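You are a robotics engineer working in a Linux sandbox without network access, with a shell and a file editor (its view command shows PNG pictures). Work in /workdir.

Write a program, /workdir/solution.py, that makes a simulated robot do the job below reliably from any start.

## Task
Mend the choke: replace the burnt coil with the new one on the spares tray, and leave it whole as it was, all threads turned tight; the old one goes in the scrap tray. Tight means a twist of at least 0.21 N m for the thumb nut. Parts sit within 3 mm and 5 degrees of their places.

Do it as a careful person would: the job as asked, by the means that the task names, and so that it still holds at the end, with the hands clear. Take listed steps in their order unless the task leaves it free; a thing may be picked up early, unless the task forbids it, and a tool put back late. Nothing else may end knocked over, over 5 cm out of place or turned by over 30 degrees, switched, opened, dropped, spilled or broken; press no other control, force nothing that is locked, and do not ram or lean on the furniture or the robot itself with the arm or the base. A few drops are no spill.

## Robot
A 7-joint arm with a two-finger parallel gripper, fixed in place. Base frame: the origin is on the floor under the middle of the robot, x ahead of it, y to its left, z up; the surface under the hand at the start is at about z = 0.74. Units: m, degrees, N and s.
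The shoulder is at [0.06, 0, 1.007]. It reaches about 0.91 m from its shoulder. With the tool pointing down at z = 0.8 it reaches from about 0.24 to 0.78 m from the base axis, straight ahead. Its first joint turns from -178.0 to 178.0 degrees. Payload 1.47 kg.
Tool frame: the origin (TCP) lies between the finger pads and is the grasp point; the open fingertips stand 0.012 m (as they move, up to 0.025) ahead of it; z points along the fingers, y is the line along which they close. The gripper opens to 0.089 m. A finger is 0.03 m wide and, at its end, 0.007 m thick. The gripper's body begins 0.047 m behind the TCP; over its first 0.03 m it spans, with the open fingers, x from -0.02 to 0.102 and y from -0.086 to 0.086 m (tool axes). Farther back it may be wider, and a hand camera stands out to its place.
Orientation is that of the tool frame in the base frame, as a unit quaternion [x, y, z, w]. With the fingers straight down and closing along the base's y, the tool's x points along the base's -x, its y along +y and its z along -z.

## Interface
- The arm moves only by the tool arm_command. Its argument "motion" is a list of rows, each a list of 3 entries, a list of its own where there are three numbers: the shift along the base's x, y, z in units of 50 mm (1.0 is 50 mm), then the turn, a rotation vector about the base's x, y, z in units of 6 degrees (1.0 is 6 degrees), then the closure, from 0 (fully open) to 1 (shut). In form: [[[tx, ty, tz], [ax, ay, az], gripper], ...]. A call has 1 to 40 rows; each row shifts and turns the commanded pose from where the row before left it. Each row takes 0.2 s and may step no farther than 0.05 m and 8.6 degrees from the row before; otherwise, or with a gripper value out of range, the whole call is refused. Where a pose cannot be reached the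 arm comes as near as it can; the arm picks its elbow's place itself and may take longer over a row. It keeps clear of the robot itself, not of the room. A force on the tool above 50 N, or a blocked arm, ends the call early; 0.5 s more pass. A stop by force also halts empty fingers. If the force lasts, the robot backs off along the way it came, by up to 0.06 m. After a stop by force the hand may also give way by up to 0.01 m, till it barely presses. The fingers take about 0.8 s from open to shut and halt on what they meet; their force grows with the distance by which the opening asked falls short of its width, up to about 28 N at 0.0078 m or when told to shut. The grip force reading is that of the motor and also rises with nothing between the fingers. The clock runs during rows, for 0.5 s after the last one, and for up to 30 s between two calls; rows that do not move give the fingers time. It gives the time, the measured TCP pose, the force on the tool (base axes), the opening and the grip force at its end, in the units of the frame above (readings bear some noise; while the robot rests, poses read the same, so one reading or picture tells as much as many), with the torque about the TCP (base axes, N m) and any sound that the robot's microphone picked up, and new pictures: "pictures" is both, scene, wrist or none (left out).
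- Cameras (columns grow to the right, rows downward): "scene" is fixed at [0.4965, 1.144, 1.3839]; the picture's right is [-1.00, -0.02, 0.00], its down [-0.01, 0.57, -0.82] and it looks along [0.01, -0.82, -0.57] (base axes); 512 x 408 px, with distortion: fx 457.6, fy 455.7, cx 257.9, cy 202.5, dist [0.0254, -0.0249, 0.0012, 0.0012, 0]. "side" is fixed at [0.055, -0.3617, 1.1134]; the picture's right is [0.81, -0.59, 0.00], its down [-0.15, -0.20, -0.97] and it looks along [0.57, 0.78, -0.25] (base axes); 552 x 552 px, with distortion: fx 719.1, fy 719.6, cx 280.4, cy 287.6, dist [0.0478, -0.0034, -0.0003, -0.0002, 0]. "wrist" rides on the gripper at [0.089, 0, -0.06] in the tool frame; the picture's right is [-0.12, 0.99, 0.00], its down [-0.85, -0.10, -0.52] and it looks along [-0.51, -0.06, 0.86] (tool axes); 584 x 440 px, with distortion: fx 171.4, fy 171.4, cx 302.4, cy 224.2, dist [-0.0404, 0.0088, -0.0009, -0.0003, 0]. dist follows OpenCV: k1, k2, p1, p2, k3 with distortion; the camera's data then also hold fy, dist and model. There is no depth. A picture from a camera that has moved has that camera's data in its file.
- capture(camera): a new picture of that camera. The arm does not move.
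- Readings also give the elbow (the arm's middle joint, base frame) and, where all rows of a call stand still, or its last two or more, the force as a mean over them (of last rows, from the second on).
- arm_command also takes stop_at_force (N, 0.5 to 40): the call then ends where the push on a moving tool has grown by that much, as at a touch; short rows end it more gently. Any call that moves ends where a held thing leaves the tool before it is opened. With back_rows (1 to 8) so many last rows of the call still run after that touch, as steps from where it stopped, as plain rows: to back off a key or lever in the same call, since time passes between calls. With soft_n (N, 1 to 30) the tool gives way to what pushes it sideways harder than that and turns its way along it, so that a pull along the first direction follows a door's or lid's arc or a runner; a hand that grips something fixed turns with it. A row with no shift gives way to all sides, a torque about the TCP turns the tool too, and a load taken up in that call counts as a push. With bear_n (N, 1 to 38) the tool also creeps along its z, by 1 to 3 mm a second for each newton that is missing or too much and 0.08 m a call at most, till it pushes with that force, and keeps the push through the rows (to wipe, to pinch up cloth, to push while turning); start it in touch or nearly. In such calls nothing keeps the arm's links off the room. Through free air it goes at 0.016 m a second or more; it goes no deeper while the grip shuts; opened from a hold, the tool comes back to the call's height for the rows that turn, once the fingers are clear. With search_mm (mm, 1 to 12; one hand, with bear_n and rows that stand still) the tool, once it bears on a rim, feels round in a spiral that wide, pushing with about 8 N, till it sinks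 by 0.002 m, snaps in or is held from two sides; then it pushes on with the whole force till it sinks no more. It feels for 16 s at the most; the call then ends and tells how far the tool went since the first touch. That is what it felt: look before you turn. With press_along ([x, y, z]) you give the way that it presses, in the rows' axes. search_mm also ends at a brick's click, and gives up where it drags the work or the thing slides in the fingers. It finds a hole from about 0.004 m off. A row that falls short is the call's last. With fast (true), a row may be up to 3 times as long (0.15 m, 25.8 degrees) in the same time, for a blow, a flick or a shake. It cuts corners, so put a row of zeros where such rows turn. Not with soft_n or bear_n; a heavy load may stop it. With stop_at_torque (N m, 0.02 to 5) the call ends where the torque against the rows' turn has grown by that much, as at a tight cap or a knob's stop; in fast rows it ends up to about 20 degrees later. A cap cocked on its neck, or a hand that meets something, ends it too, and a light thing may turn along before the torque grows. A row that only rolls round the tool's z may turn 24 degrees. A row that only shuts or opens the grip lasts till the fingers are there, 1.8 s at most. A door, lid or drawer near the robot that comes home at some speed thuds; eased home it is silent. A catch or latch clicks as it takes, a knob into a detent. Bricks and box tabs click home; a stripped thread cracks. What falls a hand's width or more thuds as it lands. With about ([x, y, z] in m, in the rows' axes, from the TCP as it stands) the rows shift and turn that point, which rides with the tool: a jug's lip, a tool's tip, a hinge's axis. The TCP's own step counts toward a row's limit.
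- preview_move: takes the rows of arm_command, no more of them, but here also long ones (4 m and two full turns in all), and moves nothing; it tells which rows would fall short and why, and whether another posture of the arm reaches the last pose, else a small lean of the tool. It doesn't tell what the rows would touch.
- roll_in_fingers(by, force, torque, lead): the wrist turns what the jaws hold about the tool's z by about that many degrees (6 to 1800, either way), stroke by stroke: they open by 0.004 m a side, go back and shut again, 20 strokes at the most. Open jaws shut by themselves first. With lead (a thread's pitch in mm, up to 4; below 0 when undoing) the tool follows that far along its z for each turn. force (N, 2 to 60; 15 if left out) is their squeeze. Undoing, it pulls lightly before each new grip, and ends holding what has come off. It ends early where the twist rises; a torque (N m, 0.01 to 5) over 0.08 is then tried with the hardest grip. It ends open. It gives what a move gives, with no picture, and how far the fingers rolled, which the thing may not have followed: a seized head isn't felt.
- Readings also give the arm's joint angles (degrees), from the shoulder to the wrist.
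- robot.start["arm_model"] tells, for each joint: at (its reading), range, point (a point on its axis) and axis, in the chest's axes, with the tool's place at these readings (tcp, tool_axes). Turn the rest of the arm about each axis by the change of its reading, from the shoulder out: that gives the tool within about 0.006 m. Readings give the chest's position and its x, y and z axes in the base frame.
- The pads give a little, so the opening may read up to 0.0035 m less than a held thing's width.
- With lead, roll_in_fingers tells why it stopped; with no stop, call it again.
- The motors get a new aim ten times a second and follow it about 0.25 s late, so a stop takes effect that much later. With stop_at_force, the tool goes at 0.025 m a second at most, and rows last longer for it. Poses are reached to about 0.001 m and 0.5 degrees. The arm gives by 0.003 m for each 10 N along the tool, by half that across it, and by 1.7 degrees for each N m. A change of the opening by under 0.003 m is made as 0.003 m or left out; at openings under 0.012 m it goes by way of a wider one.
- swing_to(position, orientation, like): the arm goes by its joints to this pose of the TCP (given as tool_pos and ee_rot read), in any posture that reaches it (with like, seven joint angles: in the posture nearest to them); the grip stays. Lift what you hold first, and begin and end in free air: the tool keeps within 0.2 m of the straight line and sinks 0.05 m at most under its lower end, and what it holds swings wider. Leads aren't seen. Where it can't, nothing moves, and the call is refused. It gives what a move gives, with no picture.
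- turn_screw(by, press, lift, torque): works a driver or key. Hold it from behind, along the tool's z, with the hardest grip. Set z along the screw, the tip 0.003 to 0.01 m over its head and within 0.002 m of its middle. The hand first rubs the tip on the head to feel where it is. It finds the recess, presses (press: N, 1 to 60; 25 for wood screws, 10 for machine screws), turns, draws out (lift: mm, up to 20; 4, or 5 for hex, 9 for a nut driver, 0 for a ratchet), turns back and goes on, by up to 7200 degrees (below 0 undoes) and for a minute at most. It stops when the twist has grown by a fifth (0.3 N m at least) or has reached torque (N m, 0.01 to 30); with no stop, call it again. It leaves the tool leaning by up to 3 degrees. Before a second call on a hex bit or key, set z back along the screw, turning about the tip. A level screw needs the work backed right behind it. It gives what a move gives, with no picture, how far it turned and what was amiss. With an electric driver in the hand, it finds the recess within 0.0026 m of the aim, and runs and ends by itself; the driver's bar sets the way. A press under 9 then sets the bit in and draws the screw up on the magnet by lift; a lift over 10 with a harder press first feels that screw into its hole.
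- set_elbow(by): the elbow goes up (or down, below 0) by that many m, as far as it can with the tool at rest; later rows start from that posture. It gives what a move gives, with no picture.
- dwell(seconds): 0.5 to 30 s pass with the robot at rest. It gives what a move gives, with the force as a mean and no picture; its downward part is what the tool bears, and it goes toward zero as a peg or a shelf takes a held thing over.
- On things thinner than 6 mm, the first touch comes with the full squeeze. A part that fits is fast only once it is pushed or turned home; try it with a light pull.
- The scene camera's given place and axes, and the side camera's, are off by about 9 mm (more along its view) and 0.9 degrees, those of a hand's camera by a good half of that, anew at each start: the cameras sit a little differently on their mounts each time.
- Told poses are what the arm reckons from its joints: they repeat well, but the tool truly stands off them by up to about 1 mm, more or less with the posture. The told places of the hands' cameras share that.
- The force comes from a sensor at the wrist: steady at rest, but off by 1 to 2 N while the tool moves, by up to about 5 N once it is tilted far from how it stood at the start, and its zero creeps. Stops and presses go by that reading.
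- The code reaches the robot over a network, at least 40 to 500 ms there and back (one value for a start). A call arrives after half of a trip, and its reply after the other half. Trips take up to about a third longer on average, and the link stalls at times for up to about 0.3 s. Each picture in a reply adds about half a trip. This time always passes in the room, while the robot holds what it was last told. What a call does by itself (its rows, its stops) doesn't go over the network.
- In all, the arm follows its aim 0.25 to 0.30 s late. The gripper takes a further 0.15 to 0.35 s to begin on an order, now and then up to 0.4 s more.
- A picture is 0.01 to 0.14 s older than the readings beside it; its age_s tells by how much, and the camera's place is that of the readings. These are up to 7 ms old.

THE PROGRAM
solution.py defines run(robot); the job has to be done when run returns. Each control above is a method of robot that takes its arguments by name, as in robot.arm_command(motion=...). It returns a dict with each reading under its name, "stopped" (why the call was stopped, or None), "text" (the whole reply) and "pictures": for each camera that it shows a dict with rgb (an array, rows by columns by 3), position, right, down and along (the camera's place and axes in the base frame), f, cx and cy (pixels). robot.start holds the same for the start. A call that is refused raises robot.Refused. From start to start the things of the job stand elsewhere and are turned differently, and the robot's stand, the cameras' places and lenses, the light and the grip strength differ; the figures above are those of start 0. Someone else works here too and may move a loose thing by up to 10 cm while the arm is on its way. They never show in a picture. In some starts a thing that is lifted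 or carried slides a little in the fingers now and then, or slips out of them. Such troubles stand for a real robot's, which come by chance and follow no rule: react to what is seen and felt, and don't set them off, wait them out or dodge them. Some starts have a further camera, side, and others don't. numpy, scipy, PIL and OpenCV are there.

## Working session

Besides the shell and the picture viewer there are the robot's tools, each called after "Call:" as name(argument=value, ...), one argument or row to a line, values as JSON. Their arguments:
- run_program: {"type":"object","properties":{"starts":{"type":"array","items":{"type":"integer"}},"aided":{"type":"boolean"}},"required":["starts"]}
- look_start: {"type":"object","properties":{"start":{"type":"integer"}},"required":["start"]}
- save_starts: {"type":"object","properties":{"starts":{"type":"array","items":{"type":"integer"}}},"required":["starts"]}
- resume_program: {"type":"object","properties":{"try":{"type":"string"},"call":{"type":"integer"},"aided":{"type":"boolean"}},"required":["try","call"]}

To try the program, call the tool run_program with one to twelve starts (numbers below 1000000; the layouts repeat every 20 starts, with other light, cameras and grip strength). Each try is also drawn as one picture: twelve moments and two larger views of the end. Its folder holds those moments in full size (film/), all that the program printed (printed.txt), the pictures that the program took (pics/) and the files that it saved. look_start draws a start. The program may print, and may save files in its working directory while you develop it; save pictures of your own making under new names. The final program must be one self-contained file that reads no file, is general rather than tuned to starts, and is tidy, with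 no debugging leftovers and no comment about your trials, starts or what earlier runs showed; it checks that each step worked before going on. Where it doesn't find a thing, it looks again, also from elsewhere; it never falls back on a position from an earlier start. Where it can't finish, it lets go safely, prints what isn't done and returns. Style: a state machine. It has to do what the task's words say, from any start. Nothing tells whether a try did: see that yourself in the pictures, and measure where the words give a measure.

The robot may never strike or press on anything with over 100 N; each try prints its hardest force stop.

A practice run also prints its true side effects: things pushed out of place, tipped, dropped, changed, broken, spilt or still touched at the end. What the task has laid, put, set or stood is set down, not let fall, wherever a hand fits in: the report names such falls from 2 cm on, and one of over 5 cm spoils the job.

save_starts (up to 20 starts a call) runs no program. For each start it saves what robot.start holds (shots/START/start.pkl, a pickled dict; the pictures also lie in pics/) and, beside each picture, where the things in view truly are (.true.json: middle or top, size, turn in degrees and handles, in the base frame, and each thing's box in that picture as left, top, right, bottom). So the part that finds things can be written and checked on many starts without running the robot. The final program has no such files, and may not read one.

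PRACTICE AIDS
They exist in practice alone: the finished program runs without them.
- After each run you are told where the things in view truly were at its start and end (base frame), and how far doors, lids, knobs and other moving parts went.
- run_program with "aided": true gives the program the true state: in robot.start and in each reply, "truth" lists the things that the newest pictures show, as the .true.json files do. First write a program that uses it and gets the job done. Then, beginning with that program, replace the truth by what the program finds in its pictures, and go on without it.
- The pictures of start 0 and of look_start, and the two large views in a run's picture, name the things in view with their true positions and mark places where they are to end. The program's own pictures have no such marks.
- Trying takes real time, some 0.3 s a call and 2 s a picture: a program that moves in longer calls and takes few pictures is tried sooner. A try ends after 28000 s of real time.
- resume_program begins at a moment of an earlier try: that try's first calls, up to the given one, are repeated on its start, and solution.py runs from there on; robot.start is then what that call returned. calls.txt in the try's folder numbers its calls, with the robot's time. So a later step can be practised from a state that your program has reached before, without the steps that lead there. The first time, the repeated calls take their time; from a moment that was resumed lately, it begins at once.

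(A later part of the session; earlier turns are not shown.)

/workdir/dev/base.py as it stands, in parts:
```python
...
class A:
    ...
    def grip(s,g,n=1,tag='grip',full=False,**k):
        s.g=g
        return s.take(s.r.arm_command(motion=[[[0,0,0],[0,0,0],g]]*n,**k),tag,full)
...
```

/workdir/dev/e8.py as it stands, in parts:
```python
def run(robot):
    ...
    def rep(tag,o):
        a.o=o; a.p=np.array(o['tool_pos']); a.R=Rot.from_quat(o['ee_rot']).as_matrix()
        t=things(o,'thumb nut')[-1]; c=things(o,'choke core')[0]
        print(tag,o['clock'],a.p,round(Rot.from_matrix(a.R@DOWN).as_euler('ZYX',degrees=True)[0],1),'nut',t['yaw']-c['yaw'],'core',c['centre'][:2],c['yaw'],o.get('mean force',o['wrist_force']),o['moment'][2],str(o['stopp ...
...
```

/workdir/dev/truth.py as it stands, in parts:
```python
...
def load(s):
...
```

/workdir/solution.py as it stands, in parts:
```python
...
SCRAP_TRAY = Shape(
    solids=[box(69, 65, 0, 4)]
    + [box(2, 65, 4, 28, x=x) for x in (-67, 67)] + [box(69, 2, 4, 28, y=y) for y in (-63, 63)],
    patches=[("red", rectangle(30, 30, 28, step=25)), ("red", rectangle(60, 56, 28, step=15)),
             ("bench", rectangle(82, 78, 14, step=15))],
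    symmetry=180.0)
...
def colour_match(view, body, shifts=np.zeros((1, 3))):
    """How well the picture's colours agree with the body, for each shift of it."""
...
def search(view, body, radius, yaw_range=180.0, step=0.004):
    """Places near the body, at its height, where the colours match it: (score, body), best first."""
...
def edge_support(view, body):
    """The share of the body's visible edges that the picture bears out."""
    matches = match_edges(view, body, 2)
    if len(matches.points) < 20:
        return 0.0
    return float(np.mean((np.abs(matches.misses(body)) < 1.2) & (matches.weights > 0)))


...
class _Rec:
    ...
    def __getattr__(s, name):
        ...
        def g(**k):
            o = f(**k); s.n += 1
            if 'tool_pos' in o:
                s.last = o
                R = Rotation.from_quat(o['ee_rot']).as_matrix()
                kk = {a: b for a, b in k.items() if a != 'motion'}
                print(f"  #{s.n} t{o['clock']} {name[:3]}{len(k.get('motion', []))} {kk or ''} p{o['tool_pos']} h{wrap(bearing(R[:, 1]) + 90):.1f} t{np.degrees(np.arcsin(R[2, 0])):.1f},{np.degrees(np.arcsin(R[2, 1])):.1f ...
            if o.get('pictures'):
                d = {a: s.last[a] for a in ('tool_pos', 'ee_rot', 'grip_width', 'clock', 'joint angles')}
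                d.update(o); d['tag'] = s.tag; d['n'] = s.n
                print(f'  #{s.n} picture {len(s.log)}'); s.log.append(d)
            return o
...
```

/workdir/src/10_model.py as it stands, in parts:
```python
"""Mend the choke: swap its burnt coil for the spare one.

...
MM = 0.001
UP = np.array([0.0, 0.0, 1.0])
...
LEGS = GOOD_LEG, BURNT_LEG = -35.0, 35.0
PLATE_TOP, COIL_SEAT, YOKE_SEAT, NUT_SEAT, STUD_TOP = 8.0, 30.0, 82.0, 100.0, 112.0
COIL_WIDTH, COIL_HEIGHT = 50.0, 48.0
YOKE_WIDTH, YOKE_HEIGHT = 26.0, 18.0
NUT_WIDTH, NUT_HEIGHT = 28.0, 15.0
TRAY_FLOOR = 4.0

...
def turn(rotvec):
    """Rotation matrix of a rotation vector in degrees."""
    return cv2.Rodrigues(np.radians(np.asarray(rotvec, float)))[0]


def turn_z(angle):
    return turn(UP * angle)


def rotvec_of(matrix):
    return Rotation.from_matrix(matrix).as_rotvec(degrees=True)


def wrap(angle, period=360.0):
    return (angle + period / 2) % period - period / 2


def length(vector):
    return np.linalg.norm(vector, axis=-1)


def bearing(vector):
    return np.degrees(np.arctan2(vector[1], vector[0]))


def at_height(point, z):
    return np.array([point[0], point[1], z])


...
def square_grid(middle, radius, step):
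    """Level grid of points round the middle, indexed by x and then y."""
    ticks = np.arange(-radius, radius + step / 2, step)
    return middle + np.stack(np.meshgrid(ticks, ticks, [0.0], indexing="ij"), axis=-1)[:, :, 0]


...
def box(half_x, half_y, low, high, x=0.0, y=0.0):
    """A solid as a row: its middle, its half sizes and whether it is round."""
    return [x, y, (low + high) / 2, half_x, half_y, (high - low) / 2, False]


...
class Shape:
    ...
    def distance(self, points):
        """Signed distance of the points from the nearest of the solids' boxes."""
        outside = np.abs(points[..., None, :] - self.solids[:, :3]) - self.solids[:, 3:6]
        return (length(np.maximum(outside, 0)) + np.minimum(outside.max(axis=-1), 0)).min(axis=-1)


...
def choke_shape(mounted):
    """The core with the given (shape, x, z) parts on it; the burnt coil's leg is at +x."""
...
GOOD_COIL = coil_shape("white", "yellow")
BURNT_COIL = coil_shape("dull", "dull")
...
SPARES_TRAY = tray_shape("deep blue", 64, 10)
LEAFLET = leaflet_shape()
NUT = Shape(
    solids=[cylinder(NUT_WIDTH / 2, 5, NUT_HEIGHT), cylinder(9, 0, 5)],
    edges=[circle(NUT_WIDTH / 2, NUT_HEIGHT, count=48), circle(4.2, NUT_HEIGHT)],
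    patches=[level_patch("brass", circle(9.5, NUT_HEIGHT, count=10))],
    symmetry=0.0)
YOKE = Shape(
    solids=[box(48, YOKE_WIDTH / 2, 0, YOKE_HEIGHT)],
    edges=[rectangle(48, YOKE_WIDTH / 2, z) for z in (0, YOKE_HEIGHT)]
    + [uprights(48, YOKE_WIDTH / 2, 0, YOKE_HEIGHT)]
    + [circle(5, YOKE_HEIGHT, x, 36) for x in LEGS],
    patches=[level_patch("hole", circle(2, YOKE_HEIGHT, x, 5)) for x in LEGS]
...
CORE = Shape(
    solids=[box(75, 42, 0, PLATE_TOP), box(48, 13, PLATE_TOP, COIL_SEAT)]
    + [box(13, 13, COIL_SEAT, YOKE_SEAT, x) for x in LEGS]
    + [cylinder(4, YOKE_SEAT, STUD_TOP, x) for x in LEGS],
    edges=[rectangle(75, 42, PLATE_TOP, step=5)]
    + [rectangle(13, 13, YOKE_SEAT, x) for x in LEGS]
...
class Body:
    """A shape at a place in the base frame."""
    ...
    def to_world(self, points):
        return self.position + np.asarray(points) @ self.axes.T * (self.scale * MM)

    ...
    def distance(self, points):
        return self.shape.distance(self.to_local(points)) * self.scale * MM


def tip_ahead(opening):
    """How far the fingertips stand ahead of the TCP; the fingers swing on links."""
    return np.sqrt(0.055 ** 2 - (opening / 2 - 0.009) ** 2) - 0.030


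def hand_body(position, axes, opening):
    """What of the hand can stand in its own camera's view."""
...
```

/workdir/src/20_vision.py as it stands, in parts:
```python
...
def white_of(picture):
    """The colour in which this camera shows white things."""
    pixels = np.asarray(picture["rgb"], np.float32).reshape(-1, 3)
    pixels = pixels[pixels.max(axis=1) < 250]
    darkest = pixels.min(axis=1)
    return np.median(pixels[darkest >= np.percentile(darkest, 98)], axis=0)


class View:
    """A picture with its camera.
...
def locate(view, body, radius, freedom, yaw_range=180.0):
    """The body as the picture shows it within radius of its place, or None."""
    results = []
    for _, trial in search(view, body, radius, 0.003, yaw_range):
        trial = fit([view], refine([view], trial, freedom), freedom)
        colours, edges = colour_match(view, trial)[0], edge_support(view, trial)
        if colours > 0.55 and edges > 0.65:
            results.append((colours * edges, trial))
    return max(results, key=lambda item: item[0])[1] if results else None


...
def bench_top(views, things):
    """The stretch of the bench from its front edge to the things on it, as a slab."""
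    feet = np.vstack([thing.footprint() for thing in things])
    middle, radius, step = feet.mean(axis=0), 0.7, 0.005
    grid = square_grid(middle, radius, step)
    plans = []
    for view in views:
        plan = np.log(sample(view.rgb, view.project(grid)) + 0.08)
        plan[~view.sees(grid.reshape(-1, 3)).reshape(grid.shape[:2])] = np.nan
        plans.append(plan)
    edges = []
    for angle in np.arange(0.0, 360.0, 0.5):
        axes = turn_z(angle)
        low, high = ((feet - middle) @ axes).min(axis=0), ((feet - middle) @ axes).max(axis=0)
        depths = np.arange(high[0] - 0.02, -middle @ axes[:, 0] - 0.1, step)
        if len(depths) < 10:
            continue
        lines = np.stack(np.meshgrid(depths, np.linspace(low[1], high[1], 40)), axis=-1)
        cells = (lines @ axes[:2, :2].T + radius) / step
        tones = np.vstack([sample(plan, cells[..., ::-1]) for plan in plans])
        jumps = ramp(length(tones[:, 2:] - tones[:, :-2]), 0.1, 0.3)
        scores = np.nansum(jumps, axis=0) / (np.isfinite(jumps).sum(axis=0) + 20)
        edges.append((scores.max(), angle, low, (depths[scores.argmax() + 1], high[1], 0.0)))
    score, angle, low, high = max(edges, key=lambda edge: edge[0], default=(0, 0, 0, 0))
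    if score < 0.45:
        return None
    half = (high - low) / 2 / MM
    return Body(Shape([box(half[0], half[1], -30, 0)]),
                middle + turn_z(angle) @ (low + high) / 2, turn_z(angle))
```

```bash
cd /workdir && df -h . | tail -1; du -sh runs; ls runs/012_start1/pics | head -12; head -12 runs/012_start1/calls.txt | cut -c1-150; python3 - <<'E'
import pickle,numpy as np
from PIL import Image
L=pickle.load(open('runs/012_start1/log.pkl','rb'))
print([o['n'] for o in L]); print(L[0]['arm_model'])
print({k:v for k,v in L[3]['pictures']['wrist'].items() if k!='rgb'})
import glob
for f in sorted(glob.glob('runs/012_start1/pics/*wrist.png'))[:4]:
    a=np.array(Image.open(f)); print(f,[bool((a==o['pictures']['wrist']['rgb']).all()) for o in L[:5]])
E
grep -n "^  #" runs/012_start1/printed.txt | grep -v picture | cut -c1-170 | head -20
```

```text
/dev/vda        252G  2.0G   80G   3% /
508M	runs
000_scene.json
000_scene.png
000_side.json
000_side.png
000_wrist.json
000_wrist.png
003_wrist.json
003_wrist.png
005_wrist.json
005_wrist.png
008_wrist.json
008_wrist.png
1 5.5 s arm_command
2 5.8 s capture
3 9.2 s arm_command
4 9.5 s capture
5 12.3 s arm_command
6 12.6 s capture
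7 16.4 s arm_command
8 16.6 s capture
9 22.7 s arm_command
10 22.9 s capture
11 27.3 s arm_command
12 27.6 s capture
[0, 2, 4, 6, 8, 10, 12, 14, 16, 18, 21, 24, 27, 29, 30]
{'at': [52.51, -13.68, 1.04, 114.42, 0.25, 79.22, -126.55], 'range': [[-175.0, 175.0], [-116.0, 118.0], [-175.0, 175.0], [-3.0, 181.0], [-175.0, 175.0], [-95.0, 178.0], [-175.0, 175.0]], 'point': [[0.06, 0.0, 0.0], [0.06, 0.0, 0.0], [0.0178, -0.055, 0.2847], [0.0481, -0.0139, 0.2971], [0.2567, 0.2683, 0.3094], [0.2567, 0.2683, 0.3094], [0.302, 0.3294, 0.2124]], 'axis': [[0.0, 0.0, 1.0], [-0.7935, 0.6086, 0.0], [-0.1439, -0.1876, 0.9717], [-0.8041, 0.5944, -0.0043], [0.5847, 0.7895, -0.1865], [-0.8037, 0.5951, -0.0001], [0.0004, 0.0004, -1.0]], 'slides': [False, False, False, False, False, False, False], 'tcp': [0.302, 0.3295, 0.0626], 'tool_axes': [[-1.0, -0.0005, -0.0004], [-0.0005, 1.0, 0.0004], [0.0004, 0.0004, -1.0]]}
{'position': array([0.1587, 0.5216, 1.1768]), 'right': array([ 0.9592, -0.2811,  0.0311]), 'down': array([-0.2793, -0.959 , -0.0492]), 'along': array([ 0.0436,  0.0385, -0.9983]), 'f': 213.2, 'cx': 296.0, 'cy': 223.4, 'fy': 213.4, 'dist': array([-0.0876,  0.0411,  0.0003, -0.0011,  0.    ]), 'model': 'radial', 'age_s': 0.044}
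runs/012_start1/pics/000_wrist.png [True, False, False, False, False]
runs/012_start1/pics/003_wrist.png [False, True, False, False, False]
runs/012_start1/pics/005_wrist.png [False, False, True, False, False]
runs/012_start1/pics/008_wrist.png [False, False, False, True, False]
1:  #1 t5.5 arm24  p[0.5136, 0.1557, 1.0802] h18.8 t30.0,0.0 j7 -2.0 F[0.2, -0.1, -0.2] M[-0.01, 0.02, 0.02] w0.0888 g0.0 
3:  #3 t9.2 arm12  p[0.3416, 0.3893, 1.0805] h54.4 t30.1,0.3 j7 -8.7 F[0.2, -0.2, -0.1] M[0.01, 0.02, 0.02] w0.0888 g0.1 
5:  #5 t12.3 arm9  p[0.1521, 0.4705, 1.0798] h78.6 t29.9,0.1 j7 -13.1 F[0.3, -0.1, 0.1] M[-0.02, 0.04, 0.03] w0.0888 g0.1 
7:  #7 t16.4 arm13  p[0.4295, 0.509, 0.963] h53.9 t-0.3,-0.5 j7 6.4 F[0.0, 0.1, 0.0] M[-0.01, 0.0, 0.0] w0.0888 g0.1 
9:  #9 t22.7 arm25  p[0.4869, 0.546, 0.8993] h-170.9 t0.3,0.1 j7 -126.2 F[0.1, -0.1, -0.2] M[0.01, 0.02, 0.0] w0.0888 g0.0 
11:  #11 t27.3 arm17  p[0.459, 0.5074, 0.8971] h99.0 t-0.2,-0.0 j7 -38.0 F[0.0, 0.0, 0.0] M[-0.02, -0.01, 0.01] w0.0888 g0.1 
13:  #13 t32.2 arm18  p[0.4189, 0.5357, 0.8985] h8.9 t0.0,-0.2 j7 50.8 F[-0.1, 0.0, 0.0] M[-0.01, -0.01, 0.0] w0.0888 g0.0 
15:  #15 t37.0 arm17  p[0.4473, 0.5762, 0.8978] h-81.0 t0.2,0.3 j7 135.4 F[0.0, 0.0, -0.1] M[0.0, 0.01, 0.01] w0.0888 g0.0 
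17:  #17 t42.2 arm20  p[0.4525, 0.5398, 0.8986] h23.9 t0.1,-0.1 j7 34.1 F[-0.2, -0.1, 0.0] M[0.02, -0.03, 0.0] w0.018 g0.1 
19:  #19 t44.6 arm3 {'stop_at_force': 5} p[0.4528, 0.5405, 0.8734] h24.0 t-0.1,-0.0 j7 34.1 F[-0.3, 0.1, -0.1] M[-0.02, -0.04, 0.0] w0.018 g0.0 
20:  #20 t46.1 arm3  p[0.4528, 0.5405, 0.8734] h24.0 t-0.1,-0.0 j7 34.2 F[-0.18, 0.02, -0.14] M[-0.02, -0.01, 0.01] w0.018 g0.1 
22:  #22 t50.2 arm27 {'stop_at_force': 3} p[0.4531, 0.541, 0.8655] h24.0 t-0.1,-0.0 j7 34.2 F[-0.1, -0.3, 0.4] M[0.04, -0.01, 0.01] w0.018 g0.1 stopped in row 15: the for
23:  #23 t51.7 arm3  p[0.4531, 0.541, 0.8655] h24.0 t-0.1,-0.0 j7 34.2 F[0.0, -0.17, -0.01] M[0.02, 0.0, 0.0] w0.018 g0.1 
26:  #25 t53.9 arm4  p[0.4531, 0.5415, 0.933] h24.0 t-0.1,-0.0 j7 33.6 F[-0.1, 0.0, -0.1] M[-0.01, -0.01, 0.0] w0.018 g0.1 
28:  #26 t58.7 arm15  p[0.3832, 0.6887, 0.893] h65.0 t45.1,0.1 j7 24.8 F[0.0, 0.1, -0.2] M[0.0, 0.0, 0.01] w0.0888 g0.1 
31:  #28 t61.2 arm6  p[0.3896, 0.7336, 0.8328] h46.0 t44.7,-0.1 j7 50.8 F[0.2, -0.2, -0.5] M[0.03, -0.02, 0.03] w0.0888 g0.1 
```

```bash
cd /workdir && cat > src/30_arm.py <<'E'


# ---------------------------------------------------------------- arm

SHOULDER = np.array([0.06, 0.0, 1.007])
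MIN_STRETCH, MAX_STRETCH = 0.25, 0.635
MAX_ROLL = 150.0
WIDEST = 0.0888
SIDEWAYS_STIFFNESS = 2500.0
STILL = [0.0, 0.0, 0.0]

# Balls that enclose the hand (x, y, z, radius in mm), and a finger from the inside of its tip.
HAND_BALLS = [(0, -28, -70, 28), (0, 28, -70, 28), (0, -15, -115, 45), (0, 15, -115, 45),
              (0, 0, -180, 50), (0, 0, -250, 55), (60, 0, -90, 20), (95, 0, -75, 25),
              (-45, 0, -100, 20)]
FINGER_BALLS = [(-9, 4, -6, 7), (9, 4, -6, 7), (0, 6, -27, 15), (0, 20, -60, 24)]


class Trouble(Exception):
    """A step did not work."""


@dataclass(frozen=True)
class Pose:
    """A place of the TCP.

    heading is the bearing of the hand's camera side; tilt leans the fingers that way.
    """
    position: np.ndarray
    heading: float
    tilt: float = 0.0

    @property
    def axes(self):
        return turn_z(self.heading) @ turn((0, -self.tilt, 0)) @ np.diag([1, -1, -1])

    @property
    def roll(self):
        """About the angle of the arm's last joint."""
        return wrap(bearing(self.position - SHOULDER) - self.heading)

    @property
    def wrist(self):
        along = self.axes[:, 2]
        flange = self.position - 0.247 * along
        across = np.cross(along, np.cross(SHOULDER - flange, along))
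        return flange + 0.076 * across / length(across)

    @property
    def stretch(self):
        return length(self.wrist - SHOULDER)

    @property
    def reachable(self):
        return MIN_STRETCH < self.stretch < MAX_STRETCH and abs(self.roll) <= MAX_ROLL

    def moved(self, up=0.0, ahead=0.0, left=0.0):
        return replace(self, position=self.position + turn_z(self.heading) @ (ahead, left, up))

    def raised_to(self, height):
        return self.moved(up=max(0.0, height - self.position[2]))

    def within_reach(self):
        """This pose, shifted towards or away from the robot as far as need be."""
        excess = self.stretch - np.clip(self.stretch, MIN_STRETCH, MAX_STRETCH)
        outward = turn_z(bearing(self.position - SHOULDER))[:, 0]
        return replace(self, position=self.position - excess * outward)

    def clearance(self, opening, obstacles):
        """The least room between the obstacles and the hand or the forearm."""
        half, tip = opening / 2 / MM, tip_ahead(opening) / MM
        balls = np.array(HAND_BALLS + [(x, side * (half + y), tip + z, radius)
                                       for x, y, z, radius in FINGER_BALLS for side in (-1, 1)]) * MM
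        forearm = np.linspace(self.wrist, (self.wrist + SHOULDER) / 2, 6)
        middles = np.vstack([self.position + balls[:, :3] @ self.axes.T, forearm])
        radii = np.append(balls[:, 3], [0.05] * len(forearm))
        return min((body.distance(middles) - radii).min() for body in obstacles)


def pose_with_roll(position, roll, tilt=0.0):
    return Pose(position, bearing(position - SHOULDER) - roll, tilt)


class Arm:
    """Moves the robot and keeps its newest readings."""

    def __init__(self, robot):
        self.robot = robot
        self.closure = 0.0
        self.mount = np.zeros(6)
        self.white = white_of(robot.start["pictures"]["wrist"])
        self.read(robot.start)

    def read(self, reply):
        self.position = np.array(reply["tool_pos"])
        self.axes = Rotation.from_quat(reply["ee_rot"]).as_matrix()
        self.last_joint = reply["joint angles"][6]
        self.force = np.array(reply.get("mean force", reply["wrist_force"]))
        self.twist = reply["moment"][2]
        self.opening = reply["grip_width"]

    @property
    def pose(self):
        heading = bearing(self.axes[:, 1]) + 90
        return Pose(self.position, heading, np.degrees(np.arcsin(self.axes[2, 0])))

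    @property
    def roll(self):
        return self.last_joint + wrap(self.pose.roll - self.last_joint)

    def look(self):
        picture = self.robot.capture(camera="wrist")["pictures"]["wrist"]
        hand = hand_body(self.position, self.axes, self.opening)
        return View(picture, self.white, self.mount, [hand])

    def rows(self, shift=STILL, rotvec=STILL, step=0.04, turn_step=8.0):
        count = int(max(1, np.ceil(length(shift) / step), np.ceil(length(rotvec) / turn_step)))
        return [[(np.array(shift) / count / 0.05).tolist(),
                 (np.array(rotvec) / count / 6).tolist(), self.closure]] * count

    def send(self, rows, **guards):
        """Runs the rows; gives the reason if they were stopped."""
        for first in range(0, len(rows), 40):
            reply = self.robot.arm_command(motion=rows[first:first + 40], **guards)
            self.read(reply)
            if "left the tool" in str(reply["stopped"]):
                raise Trouble("a part slipped out of the fingers")
            if reply["stopped"]:
                return reply["stopped"]
        return None

    def rest(self):
        """Stands still until the force and the twist read steadily."""
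        self.send(self.rows() * 3)

    def open(self, width=WIDEST):
        self.closure = float(np.clip(1 - width / WIDEST, 0, 1))
        self.send(self.rows())

    def shut(self):
        self.open(0.0)

    def move(self, goal, step=0.02, **guards):
        """Straight to a pose close by."""
        rotvec = rotvec_of(goal.axes @ self.axes.T)
        return self.send(self.rows(goal.position - self.position, rotvec, step, 4.0), **guards)

    def approach(self, goal, tolerance=1.5 * MM):
        """Slowly to a pose among the things, where nothing should be in the way."""
        for _ in range(3):
            if self.move(goal, 5 * MM, stop_at_force=6):
                raise Trouble("the hand met something in its way")
            if length(goal.position - self.position) < tolerance:
                break

    def spin(self, angle, rise=0.0, step=23.0, **guards):
        """Rolls the upright hand; a positive angle undoes a thread."""
        return self.send(self.rows(rise * UP, angle * UP, turn_step=step), **guards)

    def travel(self, goal, height):
        """To any pose, crossing the bench at no less than the height and never winding up the wrist."""
        first, last, roll = self.pose.raised_to(height), goal.raised_to(height), self.roll
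        count = int(max(length(last.position - first.position) / 0.03, abs(last.roll - roll) / 6,
                        abs(last.tilt - first.tilt) / 4)) + 1
        rows, before = [], self
        for share in np.linspace(0, 1, count + 1):
            pose = pose_with_roll(first.position + share * (last.position - first.position),
                                  roll + share * (last.roll - roll),
                                  first.tilt + share * (last.tilt - first.tilt)).within_reach()
            rows += self.rows(pose.position - before.position, rotvec_of(pose.axes @ before.axes.T))
            before = pose
        stop = self.send(rows)
        if stop:
            raise Trouble(f"the arm was stopped on its way ({stop})")
E
python3 - <<'E'
import re
p='/workdir/src/20_vision.py'; s=open(p).read()
s=s.replace('''"""The stretch of the bench from its front edge to the things on it, as a slab."""''','''"""The stretch of the bench from its front edge to the things on it, as a tall box."""''')
s=s.replace("box(half[0], half[1], -30, 0)","box(half[0], half[1], -500, 500)")
s=s.replace('''        if colours > 0.55 and edges > 0.65:
''','''        growth = 100 * abs(trial.scale / body.scale - 1)
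        if colours > 0.55 and edges > 0.65 and growth < 4 + freedom[6]:
''')
open(p,'w').write(s)
E
cat > src/40_bench.py <<'E'


# ---------------------------------------------------------------- what is known of the bench

@dataclass(frozen=True)
class Kind:
    """A sort of part, with its measures in the choke's mm."""
    shape: Shape
    width: float   # between the fingers
    grip: float    # height of the fingertips over its foot
    seat: float    # height of its foot in the finished choke
    mouth: float   # height of its foot where it is threaded on
    rest: float    # height of its foot where it sinks no more


NUT_KIND = Kind(NUT, NUT_WIDTH, 4.0, NUT_SEAT, STUD_TOP, NUT_SEAT + 6)
YOKE_KIND = Kind(YOKE, YOKE_WIDTH, 3.0, YOKE_SEAT, STUD_TOP, YOKE_SEAT)
COIL_KIND = Kind(GOOD_COIL, COIL_WIDTH, 30.0, COIL_SEAT, YOKE_SEAT, COIL_SEAT)
BURNT_KIND = replace(COIL_KIND, shape=BURNT_COIL)


@dataclass(eq=False)
class Part:
    """A part of the choke; body is where it lies while it is not mounted."""
    name: str
    kind: Kind
    leg: float
    mounted: bool = True
    body: Body = None


class Bench:
    """The things on the bench as they were last seen, and the poses that follow from them."""

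    def __init__(self):
        self.nuts = [Part("thumb nut", NUT_KIND, leg) for leg in LEGS]
        self.yoke = Part("yoke", YOKE_KIND, 0.0)
        self.burnt = Part("burnt coil", BURNT_KIND, BURNT_LEG)
        self.spare = Part("new coil", COIL_KIND, BURNT_LEG, mounted=False)
        self.parts = [*self.nuts, self.yoke, self.burnt, self.spare,
                      Part("good coil", COIL_KIND, GOOD_LEG)]
        self.core = Body(CORE, at_height(SHOULDER, ROUGH_BENCH_HEIGHT))
        self.scrap_tray = self.spares_tray = self.leaflet = self.top = None

    @property
    def height(self):
        return self.core.position[2]

    @property
    def unit(self):
        """One of the choke's mm, in metres."""
        return self.core.scale * MM

    @property
    def choke(self):
        mounted = [(p.kind.shape, p.leg, p.kind.seat) for p in self.parts if p.mounted]
        return replace(self.core, shape=choke_shape(mounted))

    def seat_of(self, part, core=None):
        core = core or self.core
        return replace(core, shape=part.kind.shape,
                       position=core.to_world((part.leg, 0, part.kind.seat)))

    def obstacles(self, but):
        loose = [p.body for p in self.parts if not p.mounted and p is not but]
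        return [self.scrap_tray, self.spares_tray, self.leaflet, *loose] + [self.choke] * (not but.mounted)

    def floor_under(self, point):
        in_tray = any(tray.distance(at_height(point, self.height)) < 2 * MM
                      for tray in (self.scrap_tray, self.spares_tray))
        return at_height(point, self.height + TRAY_FLOOR * MM * in_tray)

    def gape_for(self, part):
        """How wide the fingers are to be round the part."""
        return part.kind.width * self.unit + 0.022

    def grip_on(self, part, body):
        """The most upright grip on the part that is in reach and has room."""
        position = (body.to_world((0, 0, part.kind.grip))
                    + UP * tip_ahead(part.kind.width * self.unit))
        headings = body.yaw + np.arange(0, 360, 180 if part.mounted else body.shape.symmetry or 30)
        leeway = [(0, 0)] if part.mounted else [(tilt, skew) for tilt in range(0, 65, 5)
                                                for skew in (0, -8, 8, -16, 16)]
        grips = [(tilt + 2 * abs(skew), Pose(position, heading + skew, tilt))
                 for heading in headings for tilt, skew in leeway]
        grips = [(cost + abs(grip.roll) / 40, grip) for cost, grip in grips
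                 if grip.reachable or part.mounted and abs(grip.roll) < MAX_ROLL]
        return self.roomiest(part, grips, 0.004)

    def parking_for(self, part, grip):
        """A pose like the grip that holds the part over a free spot near the choke."""
        spots = square_grid(self.core.position, 0.36, 0.02).reshape(-1, 3)
        room = np.min([-self.top.distance(spots)]
                      + [body.distance(spots) for body in self.obstacles(part)], axis=0)
        costs = length(spots - self.core.position) - 4 * np.minimum(room, 0.1)
        poses = [(cost + abs(roll) / 2000, pose_with_roll(spot + grip.position, roll, grip.tilt))
                 for cost, spot in zip(costs[room > 0.05], spots[room > 0.05])
                 for roll in (0, -45, 45, -90, 90)]
        return self.roomiest(part, [(cost, pose) for cost, pose in poses
                                    if 0.36 < length((pose.position - SHOULDER)[:2]) < 0.64
                                    and pose.reachable], 0.03)

    def roomiest(self, part, poses, enough):
        """The cheapest of the (cost, pose) pairs that leaves the hand enough room, or else most."""
        obstacles, cramped = self.obstacles(part), []
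        for _, pose in sorted(poses, key=lambda item: item[0]):
            room = pose.clearance(self.gape_for(part), obstacles)
            if room > enough:
                return pose
            cramped.append((room, pose))
        room, pose = max(cramped, key=lambda item: item[0], default=(-1.0, None))
        if room < -0.004:
            raise Trouble(f"there is no room for the hand at the {part.name}")
        return pose
E
sed -i 's/^TRAY_FLOOR = 4.0$/TRAY_FLOOR = 4.0\nROUGH_BENCH_HEIGHT = 0.74/' src/10_model.py
```

```text
(no output)
```

```bash
cd /workdir && python3 - <<'E'
p='/workdir/src/30_arm.py'; s=open(p).read()
s=s.replace('''        self.white = white_of(robot.start["pictures"]["wrist"])
''','''        self.white = white_of(robot.start["pictures"]["wrist"])
        self.idle_force, self.idle_twist = np.zeros(3), 0.0
''')
s=s.replace('''    def open(self, width=WIDEST):''','''    def tare(self):
        self.rest()
        self.idle_force, self.idle_twist = self.force, self.twist

    def open(self, width=WIDEST):''')
s=s.replace('''    def spin(self,''','''    def ease(self, height, force=4.0, step=2 * MM):
        """Up or down until something holds, giving way sideways; tells if it got to the height."""
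        for _ in range(8):
            before = self.position[2]
            if not self.send(self.rows((height - before) * UP, step=step), stop_at_force=force):
                return True
            self.rest()
            if abs(self.position[2] - before) < MM:
                break
            self.send(self.rows(at_height(self.force - self.idle_force, 0) / SIDEWAYS_STIFFNESS))
        return False

    def spin(self,''')
open(p,'w').write(s)

p='/workdir/src/40_bench.py'; s=open(p).read()
a=s.index('    def grip_on'); b=s.index('    def roomiest')
s=s[:a]+'''    def grip_height(self, part):
        """How high over the part's foot the TCP is to be."""
        return part.kind.grip * self.unit + tip_ahead(part.kind.width * self.unit)

    def grip_at_seat(self, part, core=None):
        """The upright grip across the choke on the part where it belongs."""
        seat = self.seat_of(part, core)
        grips = [Pose(seat.position + self.grip_height(part) * UP, seat.yaw + flip) for flip in (0, 180)]
        return min(grips, key=lambda grip: abs(grip.roll))

    def grip_on(self, part, body):
        """The most upright grip on the loose part that is in reach and has room."""
        position = body.position + self.grip_height(part) * UP
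        grips = [(tilt + 2 * abs(skew), Pose(position, body.yaw + side + skew, tilt))
                 for side in np.arange(0, 360, body.shape.symmetry or 45)
                 for tilt in range(0, 65, 5) for skew in (0, -8, 8, -16, 16)]
        return self.roomiest(part, [(cost + abs(grip.roll) / 40, grip) for cost, grip in grips], 0.005)

    def parking_for(self, part, tilt):
        """A grip that holds the part on a free spot near the choke."""
        spots = square_grid(self.core.position, 0.36, 0.02).reshape(-1, 3)
        room = np.min([-self.top.distance(spots)]
                      + [body.distance(spots) for body in self.obstacles(part)], axis=0)
        costs = length(spots - self.core.position) - 4 * np.minimum(room, 0.1)
        usable = (room > 0.05) & (np.abs(length((spots - SHOULDER)[:, :2]) - 0.51) < 0.15)
        return self.roomiest(part, [
            (cost + abs(roll) / 2000, pose_with_roll(spot + self.grip_height(part) * UP, roll, tilt))
            for cost, spot in zip(costs[usable], spots[usable]) for roll in (0, -40, 40, -80, 80)], 0.03)

'''+s[b:]
s=s.replace('''        """The cheapest of the (cost, pose) pairs that leaves the hand enough room, or else most."""
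        obstacles, cramped = self.obstacles(part), []
        for _, pose in sorted(poses, key=lambda item: item[0]):
            room = pose.clearance(self.gape_for(part), obstacles)
''','''        """The cheapest of the (cost, pose) pairs that leaves the hand enough room, or else most."""
        obstacles, cramped = self.obstacles(part), []
        for _, pose in sorted(poses, key=lambda item: item[0]):
            room = pose.clearance(self.gape_for(part), obstacles) if pose.reachable else -1.0
''')
open(p,'w').write(s)
E
cat > src/50_skills.py <<'E'


# ---------------------------------------------------------------- skills

# How far a sighting may differ from what is known: x, y, z (mm), turns (degrees), size (per cent).
UNMEASURED = (6, 6, 0, 0, 0, 8, 10)
MEASURED = (4, 4, 0, 0, 0, 6, 0)
LYING = (4, 4, 0, 0, 0, 8, 2)

# Where to look from, in turn, for a thing: extra height and roll of the hand.
LOOKOUTS = ((0.0, 0), (0.09, 0), (0.0, 50), (0.11, -100), (0.11, 100))

PITCH = 1.25 * MM
STROKE = 2 * MAX_ROLL
TIGHT, AIMED_TWIST = 0.21, 0.32


class Hand:
    """The things that the robot can do with a part."""

    def __init__(self, arm, bench):
        self.arm, self.bench = arm, bench
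        self.held = None
        self.hold = None

    @property
    def carried(self):
        """The held part's body in the base frame; hold is the same in the tool frame."""
        arm, hold = self.arm, self.hold
        return replace(hold, position=arm.position + arm.axes @ hold.position, axes=arm.axes @ hold.axes)

    @property
    def safe_height(self):
        """The lowest height of the TCP at which the hand and its load pass over the choke."""
        hang = self.bench.grip_height(self.held) if self.held else 0.025
        return self.bench.height + 0.14 + hang

    def go_over(self, pose):
        self.arm.travel(pose, self.safe_height)

    def look_over(self, grip, rise=0.0, roll=0.0):
        """A picture of what lies at the grip, from where the hand does not hide it."""
        if not grip.tilt:
            grip = pose_with_roll(grip.position, np.clip(grip.roll + roll, -135, 135))
        self.go_over(grip.moved(ahead=-0.05 - 0.1 * np.sin(np.radians(grip.tilt)))
                     .raised_to(self.safe_height + rise))
        view = self.arm.look()
        if self.held:
            view.blockers.append(self.carried)
        return view

    def track(self, name, body, freedom, grip_for):
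        """Sights the body where it was last, and goes after it if it has been moved."""
        for _ in range(3):
            grip = grip_for(body)
            views = (self.look_over(grip, *lookout) for lookout in LOOKOUTS)
            sightings = (locate(view, body, radius, freedom, yaw_range)
                         for view in views for radius, yaw_range in ((0.02, 10), (0.15, 180)))
            found = next(filter(None, sightings), None)
            if not found:
                break
            if length(found.position - body.position) < 0.02:
                return found
            body = replace(found, position=at_height(found.position, body.position[2]))
        raise Trouble(f"the {name} is not to be found")

    def sight_choke(self, part):
        """Finds the choke anew, from over the part's seat."""
        bench = self.bench
        bench.core = self.track("choke", bench.choke, MEASURED,
                                lambda core: bench.grip_at_seat(part, core))

    def sight(self, part):
        part.body = self.track(part.name, part.body, LYING, lambda body: self.bench.grip_on(part, body))

    def feel_top(self, pose):
        """The height of what lies at about the pose, by touch with the fingertips."""
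        arm = self.arm
        arm.open(0.018)
        touch = pose.moved(up=tip_ahead(0.018))
        self.go_over(touch)
        arm.approach(touch.moved(up=0.008))
        if not arm.move(touch.moved(up=-0.008), 0.7 * MM, stop_at_force=3):
            raise Trouble("nothing is felt where it was seen")
        arm.rest()
        return arm.position[2] - tip_ahead(arm.opening)

    def shut_on(self, part):
        self.arm.shut()
        if abs(self.arm.opening - part.kind.width * self.bench.unit) > 0.0035:
            raise Trouble(f"the fingers did not shut squarely on the {part.name}")

    def grasp(self, part):
        arm, bench = self.arm, self.bench
        if part.mounted:
            self.sight_choke(part)
            body, grip = bench.seat_of(part), bench.grip_at_seat(part)
            arm.open(bench.gape_for(part))
            self.go_over(grip)
        else:
            self.sight(part)
            arm.open(bench.gape_for(part))
            near = bench.grip_on(part, part.body).moved(up=0.05, ahead=-0.025)
            self.go_over(near)
            arm.approach(near)
            view = arm.look()
            body = part.body = locate(view, part.body, 0.008, LYING, 5) or part.body
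            if colour_match(view, body)[0] < 0.5:
                raise Trouble(f"the {part.name} is no longer where it was seen")
            heading = near.heading + wrap(body.yaw - near.heading, body.shape.symmetry or 1)
            grip = Pose(body.position + bench.grip_height(part) * UP,
                        heading if abs(heading - near.heading) < 4 else near.heading, near.tilt)
        arm.approach(grip, 0.7 * MM)
        arm.tare()
        self.shut_on(part)
        self.held = part
        self.hold = Body(body.shape, (body.position - arm.position) @ arm.axes * (1, 0, 1),
                         arm.axes.T @ turn_z(arm.pose.heading), bench.core.scale)

    def release(self):
        """Lets go of the part where it stands, and draws the hand up."""
        arm, part = self.arm, self.held
        carried = self.carried
        part.body = replace(carried, position=self.bench.floor_under(carried.position),
                            axes=turn_z(carried.yaw))
        self.held = None
        arm.open(self.bench.gape_for(part))
        arm.move(arm.pose.moved(up=0.035))

    def draw_off(self, force, step=3 * MM):
        """Pulls the held part off the choke; tells whether it came."""
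        part, bench = self.held, self.bench
        clear = bench.core.to_world((0, 0, STUD_TOP + 8))[2] + bench.grip_height(part)
        part.mounted = not self.arm.ease(clear, force, step)
        return not part.mounted

    def set_down(self, grip):
        """Lowers the held part until it stands, and lets go of it."""
        arm, part = self.arm, self.held
        self.go_over(grip)
        arm.move(grip.moved(up=0.008), 5 * MM, stop_at_force=5)
        arm.tare()
        if arm.ease(grip.position[2] - 0.012, 3.0) or arm.position[2] > grip.position[2] + 0.02:
            raise Trouble(f"the {part.name} did not come to stand on the bench")
        self.release()

    def park(self):
        part = self.held
        self.set_down(self.bench.parking_for(part, 5 * round(self.arm.pose.tilt / 5)))

    def thread_on(self):
        """Lowers the held part over its leg or stud as far as it goes."""
        arm, bench, part = self.arm, self.bench, self.held
        self.sight_choke(part)
        grip = bench.grip_at_seat(part)
        grip = replace(grip, position=bench.seat_of(part).position - grip.axes @ self.hold.position)
        mouth, rest = (grip.moved(up=(height - part.kind.seat) * bench.unit)
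                       for height in (part.kind.mouth, part.kind.rest))
        self.go_over(grip)
        arm.approach(mouth.moved(up=0.005), 0.4 * MM)
        arm.tare()
        arm.ease(rest.position[2] - 0.005)
        if arm.position[2] > rest.position[2] + 0.0025:
            arm.send(arm.rows() * 10, bear_n=4, search_mm=3)
            arm.ease(rest.position[2] - 0.005)
        if abs(arm.position[2] - rest.position[2]) > 0.0025:
            raise Trouble(f"the {part.name} did not go on to its seat")
        part.mounted = True

    def regrip(self, position, roll):
        """Takes the nut anew with the hand rolled back."""
        arm, nut = self.arm, self.held
        arm.open(nut.kind.width * self.bench.unit + 0.011)
        arm.spin(arm.roll - roll)
        arm.move(pose_with_roll(position, roll))
        arm.idle_force, arm.idle_twist = arm.force, arm.twist
        self.shut_on(nut)

    def unscrew(self):
        """Turns the held nut until a light pull takes it off its stud."""
        arm, lead = self.arm, PITCH * STROKE / 360
        start = self.bench.grip_at_seat(self.held).position
        for stroke in range(10):
            self.regrip(start + min(stroke, 6) * lead * UP, MAX_ROLL)
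            arm.spin(STROKE, lead)
            if stroke >= 5 and self.draw_off(4.0, 1.2 * MM):
                return
        raise Trouble("the thumb nut does not come off")

    def screw_down(self):
        """Runs the held nut down its stud until it is tight."""
        arm = self.arm
        start, lowest = arm.position, self.bench.grip_at_seat(self.held).position[2]
        turned = 0.0
        for _ in range(14):
            self.regrip(at_height(start, max(lowest, start[2] - PITCH * turned / 360)), -MAX_ROLL)
            snug = arm.spin(-STROKE, -PITCH * STROKE / 360, 10.0, stop_at_torque=0.15)
            if snug and self.tighten():
                return
            turned += arm.roll + MAX_ROLL
        raise Trouble("the thumb nut does not get tight")

    def tighten(self):
        """Turns on in small steps and reads the twist at rest; tells whether the nut is tight."""
        arm, twists = self.arm, [0.0, 0.0]
        while len(twists) < 20 and arm.roll < MAX_ROLL and twists[-2] < AIMED_TWIST:
            arm.send(arm.rows(rotvec=-4 * UP) + arm.rows() * 2)
            twists = sorted(twists + [arm.twist - arm.idle_twist])
        return twists[-2] > 1.15 * TIGHT
E
cat > src/60_job.py <<'E'


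# ---------------------------------------------------------------- the job

class State(Enum):
    FIND_CHOKE = auto()
    MEASURE_CHOKE = auto()
    MAP_BENCH = auto()
    REMOVE_NUTS = auto()
    REMOVE_YOKE = auto()
    SCRAP_BURNT_COIL = auto()
    FIT_NEW_COIL = auto()
    FIT_YOKE = auto()
    FIT_NUTS = auto()
    INSPECT = auto()
    DONE = auto()


SWEEPS = ((-35, 0, 25), (55, -65), (-95, 85), (120, -130))
MAX_SETBACKS = 3


class Job:
    """The state machine: each state has a method of its name that gives the next state."""

    def __init__(self, robot):
        self.robot = robot
        self.arm, self.bench = Arm(robot), Bench()
        self.hand = Hand(self.arm, self.bench)
        self.overviews = []
        self.sweeps = iter(SWEEPS)
        self.direction = bearing(self.arm.position - SHOULDER)

    def run(self):
        state, setbacks = State.FIND_CHOKE, []
        while state is not State.DONE and setbacks.count(state) < MAX_SETBACKS:
            try:
                state = getattr(self, state.name.lower())()
            except (Trouble, self.robot.Refused) as trouble:
                print(f"{state.name}: {trouble}")
                setbacks.append(state)
                self.free_hand()
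        self.arm.travel(pose_with_roll(self.arm.position, 0), self.bench.height + 0.3)
        left = [later.name for later in State if state.value <= later.value < State.DONE.value]
        print("Not done: " + ", ".join(left) if left else "The choke is mended.")

    def free_hand(self):
        """Sets down what the hand still holds, and draws it up."""
        arm, hand = self.arm, self.hand
        if hand.held:
            arm.rest()
            if hand.held.mounted or arm.opening < 0.005:
                hand.release()
            else:
                hand.draw_off(12.0)
                hand.park()
        elif arm.closure == 1:
            arm.open(arm.opening + 0.02)
        hand.go_over(arm.pose)

    def sweep(self):
        """Adds pictures of the bench, each time from farther to the sides."""
        angles = next(self.sweeps, None)
        if angles is None:
            self.overviews, self.sweeps = [], iter(SWEEPS)
            raise Trouble("not all things of the job are to be seen")
        for angle in angles:
            position = SHOULDER + turn_z(self.direction + angle) @ (0.48, 0, 0.07)
            self.arm.travel(pose_with_roll(position, 0, 30), position[2])
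            self.overviews.append(self.arm.look())

    def spot_on_bench(self, body, radius, step=0.007):
        while not (found := spot(self.overviews, body, radius, step)):
            self.sweep()
        return found[0]

    def find_choke(self):
        bench, scene = self.bench, self.robot.start["pictures"]["scene"]
        for _, guess in search(View(scene, white_of(scene)), bench.choke, 0.95, 0.006)[:1]:
            self.direction = bearing(guess.position - SHOULDER)
        bench.core = self.spot_on_bench(bench.choke, 0.95)
        return State.MEASURE_CHOKE

    def measure_choke(self):
        """Finds the choke's size, the bench's height and how the camera sits."""
        arm, bench, hand = self.arm, self.bench, self.hand
        arm.open()
        choke = hand.track("choke", replace(bench.choke, scale=1.0), UNMEASURED,
                           lambda body: pose_with_roll(body.position + 0.23 * UP, -60))
        sightings = []
        for roll, up, ahead, left in ((-60, 0.24, -0.04, 0.06), (-135, 0.175, -0.035, -0.05),
                                      (-45, 0.175, -0.07, 0.0), (-45, 0.175, -0.015, -0.04),
                                      (45, 0.175, -0.035, 0.05), (135, 0.175, -0.035, 0.0)):
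            hand.go_over(pose_with_roll(choke.position, roll).moved(up, ahead, left))
            view = arm.look()
            if seen := locate(view, choke, 0.02, UNMEASURED, 10):
                sightings.append((view, seen))
        if len(sightings) < 4 or not seen:
            raise Trouble("the choke was not seen from all sides")
        bench.core, arm.mount = calibrate(sightings)
        middle = replace(bench.grip_at_seat(bench.yoke), position=bench.core.to_world((0, 0, NUT_SEAT)))
        bench.core, arm.mount = calibrate(sightings, hand.feel_top(middle))
        return State.MAP_BENCH

    def map_bench(self):
        bench = self.bench
        self.hand.go_over(self.arm.pose)
        for view in self.overviews:
            view.mount = self.arm.mount
        bench.scrap_tray = self.spot_on_bench(Body(SCRAP_TRAY, bench.core.position), 0.7)
        bench.spares_tray = self.spot_on_bench(Body(SPARES_TRAY, bench.core.position), 0.6)
        bench.leaflet = self.spot_on_bench(Body(LEAFLET, bench.core.position), 0.6, 0.012)
        spare = Body(GOOD_COIL, bench.floor_under(bench.spares_tray.position), scale=bench.core.scale)
        bench.spare.body = replace(self.spot_on_bench(spare, 0.08, 0.004), scale=spare.scale)
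        things = [bench.core, bench.scrap_tray, bench.spares_tray, bench.leaflet]
        while not (top := bench_top(self.overviews, things)):
            self.sweep()
        bench.top = top
        return State.REMOVE_NUTS

    def remove_nuts(self):
        for nut in self.bench.nuts:
            if nut.mounted:
                self.hand.grasp(nut)
                self.hand.unscrew()
                self.hand.park()
        return State.REMOVE_YOKE

    def take_off(self, part):
        self.hand.grasp(part)
        if part.mounted and not self.hand.draw_off(12.0):
            raise Trouble(f"the {part.name} does not come off")

    def remove_yoke(self):
        if self.bench.yoke.mounted:
            self.take_off(self.bench.yoke)
            self.hand.park()
        return State.SCRAP_BURNT_COIL

    def scrap_burnt_coil(self):
        bench, hand = self.bench, self.hand
        self.take_off(bench.burnt)
        view = hand.look_over(pose_with_roll(bench.scrap_tray.position, 0))
        found = spot([view], bench.scrap_tray, 0.15)
        if not found:
            raise Trouble("the scrap tray is not to be found")
        tray = bench.scrap_tray = found[0]
        position = tray.to_world((0, 0, TRAY_FLOOR)) + bench.grip_height(bench.burnt) * UP
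        hand.set_down(pose_with_roll(position, wrap(Pose(position, tray.yaw).roll, 90)))
        view = hand.look_over(pose_with_roll(bench.scrap_tray.position, 0))
        return State.FIT_NEW_COIL

    def fit_part(self, part):
        """Takes the loose part with an upright hand and puts it on the choke."""
        hand = self.hand
        hand.grasp(part)
        if self.arm.pose.tilt > 2:
            hand.park()
            hand.grasp(part)
        hand.thread_on()

    def fit_new_coil(self):
        self.fit_part(self.bench.spare)
        self.hand.release()
        return State.FIT_YOKE

    def fit_yoke(self):
        self.fit_part(self.bench.yoke)
        self.hand.release()
        return State.FIT_NUTS

    def fit_nuts(self):
        for nut in self.bench.nuts:
            if nut.mounted:
                self.hand.grasp(nut)
            else:
                self.fit_part(nut)
            self.hand.screw_down()
            self.hand.release()
        return State.INSPECT

    def inspect(self):
        self.hand.sight_choke(self.bench.yoke)
        return State.DONE


def run(robot):
    Job(robot).run()
E
cat > dev/log.py <<'E'


# ------------------------------------------------ DEV ONLY
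import pickle as _pk, time as _time, traceback as _tb, sys as _sys
np.set_printoptions(precision=4, suppress=True, linewidth=220)
def _plain(b): return None if b is None else (b.position, b.axes, b.scale)
class _Rec:
    def __init__(s, robot):
        s._r = robot; s.Refused = robot.Refused; s.start = robot.start; s.n = 0; s.job = None
        s.last = robot.start; s.log = [s.strip(dict(robot.start, tag='start', n=0))]; s.f = open('trace.txt', 'w')
    def strip(s, d):
        d['pictures'] = {c: {k: v for k, v in p.items() if k != 'rgb'} for c, p in d['pictures'].items()}; return d
    def say(s, *a): print(*a, file=s.f, flush=True)
    def where(s):
        f = _sys._getframe(2); names = []
        while f and f.f_code.co_name != 'run':
            if f.f_code.co_name[0] != '<' and f.f_code.co_name != 'send': names.append(f.f_code.co_name)
            f = f.f_back
        return '/'.join(names[::-1])
    def __getattr__(s, name):
        f = getattr(s._r, name)
        def g(**k):
            o = f(**k); s.n += 1; tag = s.where()
            if 'tool_pos' in o:
                s.last = o
                R = Rotation.from_quat(o['ee_rot']).as_matrix()
                kk = ','.join(f'{a[-6:]}={b}' for a, b in k.items() if a != 'motion')
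                s.say(f"#{s.n} t{o['clock']} {tag} {len(k.get('motion', []))} {kk} p{o['tool_pos']} h{wrap(bearing(R[:, 1]) + 90):.1f} t{np.degrees(np.arcsin(R[2, 0])):.1f},{np.degrees(np.arcsin(R[2, 1])):.1f} j{o['joint angles'][6]:.0f} F{np.round(o.get('mean force', o['wrist_force']),1).tolist()} M{o['moment'][2]} w{o['grip_width']} g{o['gripper_force']:.0f} {str(o['stopped'] or '').replace('the force on the tool changed by as much as was asked for','FORCE')[8:70]}".replace(', ', ','), *[f'{a}={o[a]}' for a in o if 'sound' in a or 'heard' in a or 'since' in a or 'short' in a])
            if o.get('pictures'):
                d = {a: s.last[a] for a in ('tool_pos', 'ee_rot', 'grip_width', 'clock', 'joint angles')}
                d.update(o); d['tag'] = tag; d['n'] = s.n; j = s.job
                d.update(mount=j.arm.mount, core=_plain(j.bench.core), parts=[(p.mounted, _plain(p.body)) for p in j.bench.parts],
                         held=j.hand.held and j.bench.parts.index(j.hand.held), hold=_plain(j.hand.hold),
                         others=[_plain(b) for b in (j.bench.scrap_tray, j.bench.spares_tray, j.bench.leaflet)])
                s.say(f'#{s.n} PICTURE {len(s.log)} {tag}'); s.log.append(s.strip(d))
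            return o
        return g
    def save(s): _pk.dump(s.log, open('log.pkl', 'wb'))
def run(robot):
    global locate, calibrate
    robot = _Rec(robot); _locate, _calibrate = locate, calibrate
    def locate(view, body, radius, *a, **k):
        t = _time.process_time(); b = _locate(view, body, radius, *a, **k)
        name = next((n for n, v in globals().items() if v is body.shape), 'CHOKE')
        robot.log[-1].setdefault('found', []).append((name, radius, _plain(body), _plain(b)))
        robot.say(f'    locate {name} r{radius}', 'NONE' if b is None else f'{b.position} yaw {b.yaw:.1f} sc {b.scale:.3f} moved {((b.position - body.position) * 1000).round(1)} col {colour_match(view, b)[0]:.2f} edge {edge_support(view, b):.2f}', f'{_time.process_time() - t:.1f}s')
        return b
    def calibrate(*a):
        b, m = _calibrate(*a); robot.say(f'    calibrate {b.position} yaw {b.yaw:.1f} sc {b.scale:.3f} mount {m.round(2)}'); return b, m
    try:
        robot.job = Job(robot); robot.job.run()
    except Exception: print(_tb.format_exc()[-700:]); robot.say(_tb.format_exc())
    finally: robot.save()
E
cat > dev/mk.sh <<'E'
#!/bin/sh
# mk.sh dev|final
cd /workdir
if [ "$1" = final ]; then cat src/*.py > solution.py; else cat src/*.py dev/log.py $2 > solution.py; fi
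python3 -c "import ast;ast.parse(open('solution.py').read())" && python3 -c "exec(open('solution.py').read())" && wc -l solution.py
E
chmod +x dev/mk.sh; dev/mk.sh dev; python3 --version
```

```text
1359 solution.py
Python 3.13.15
```

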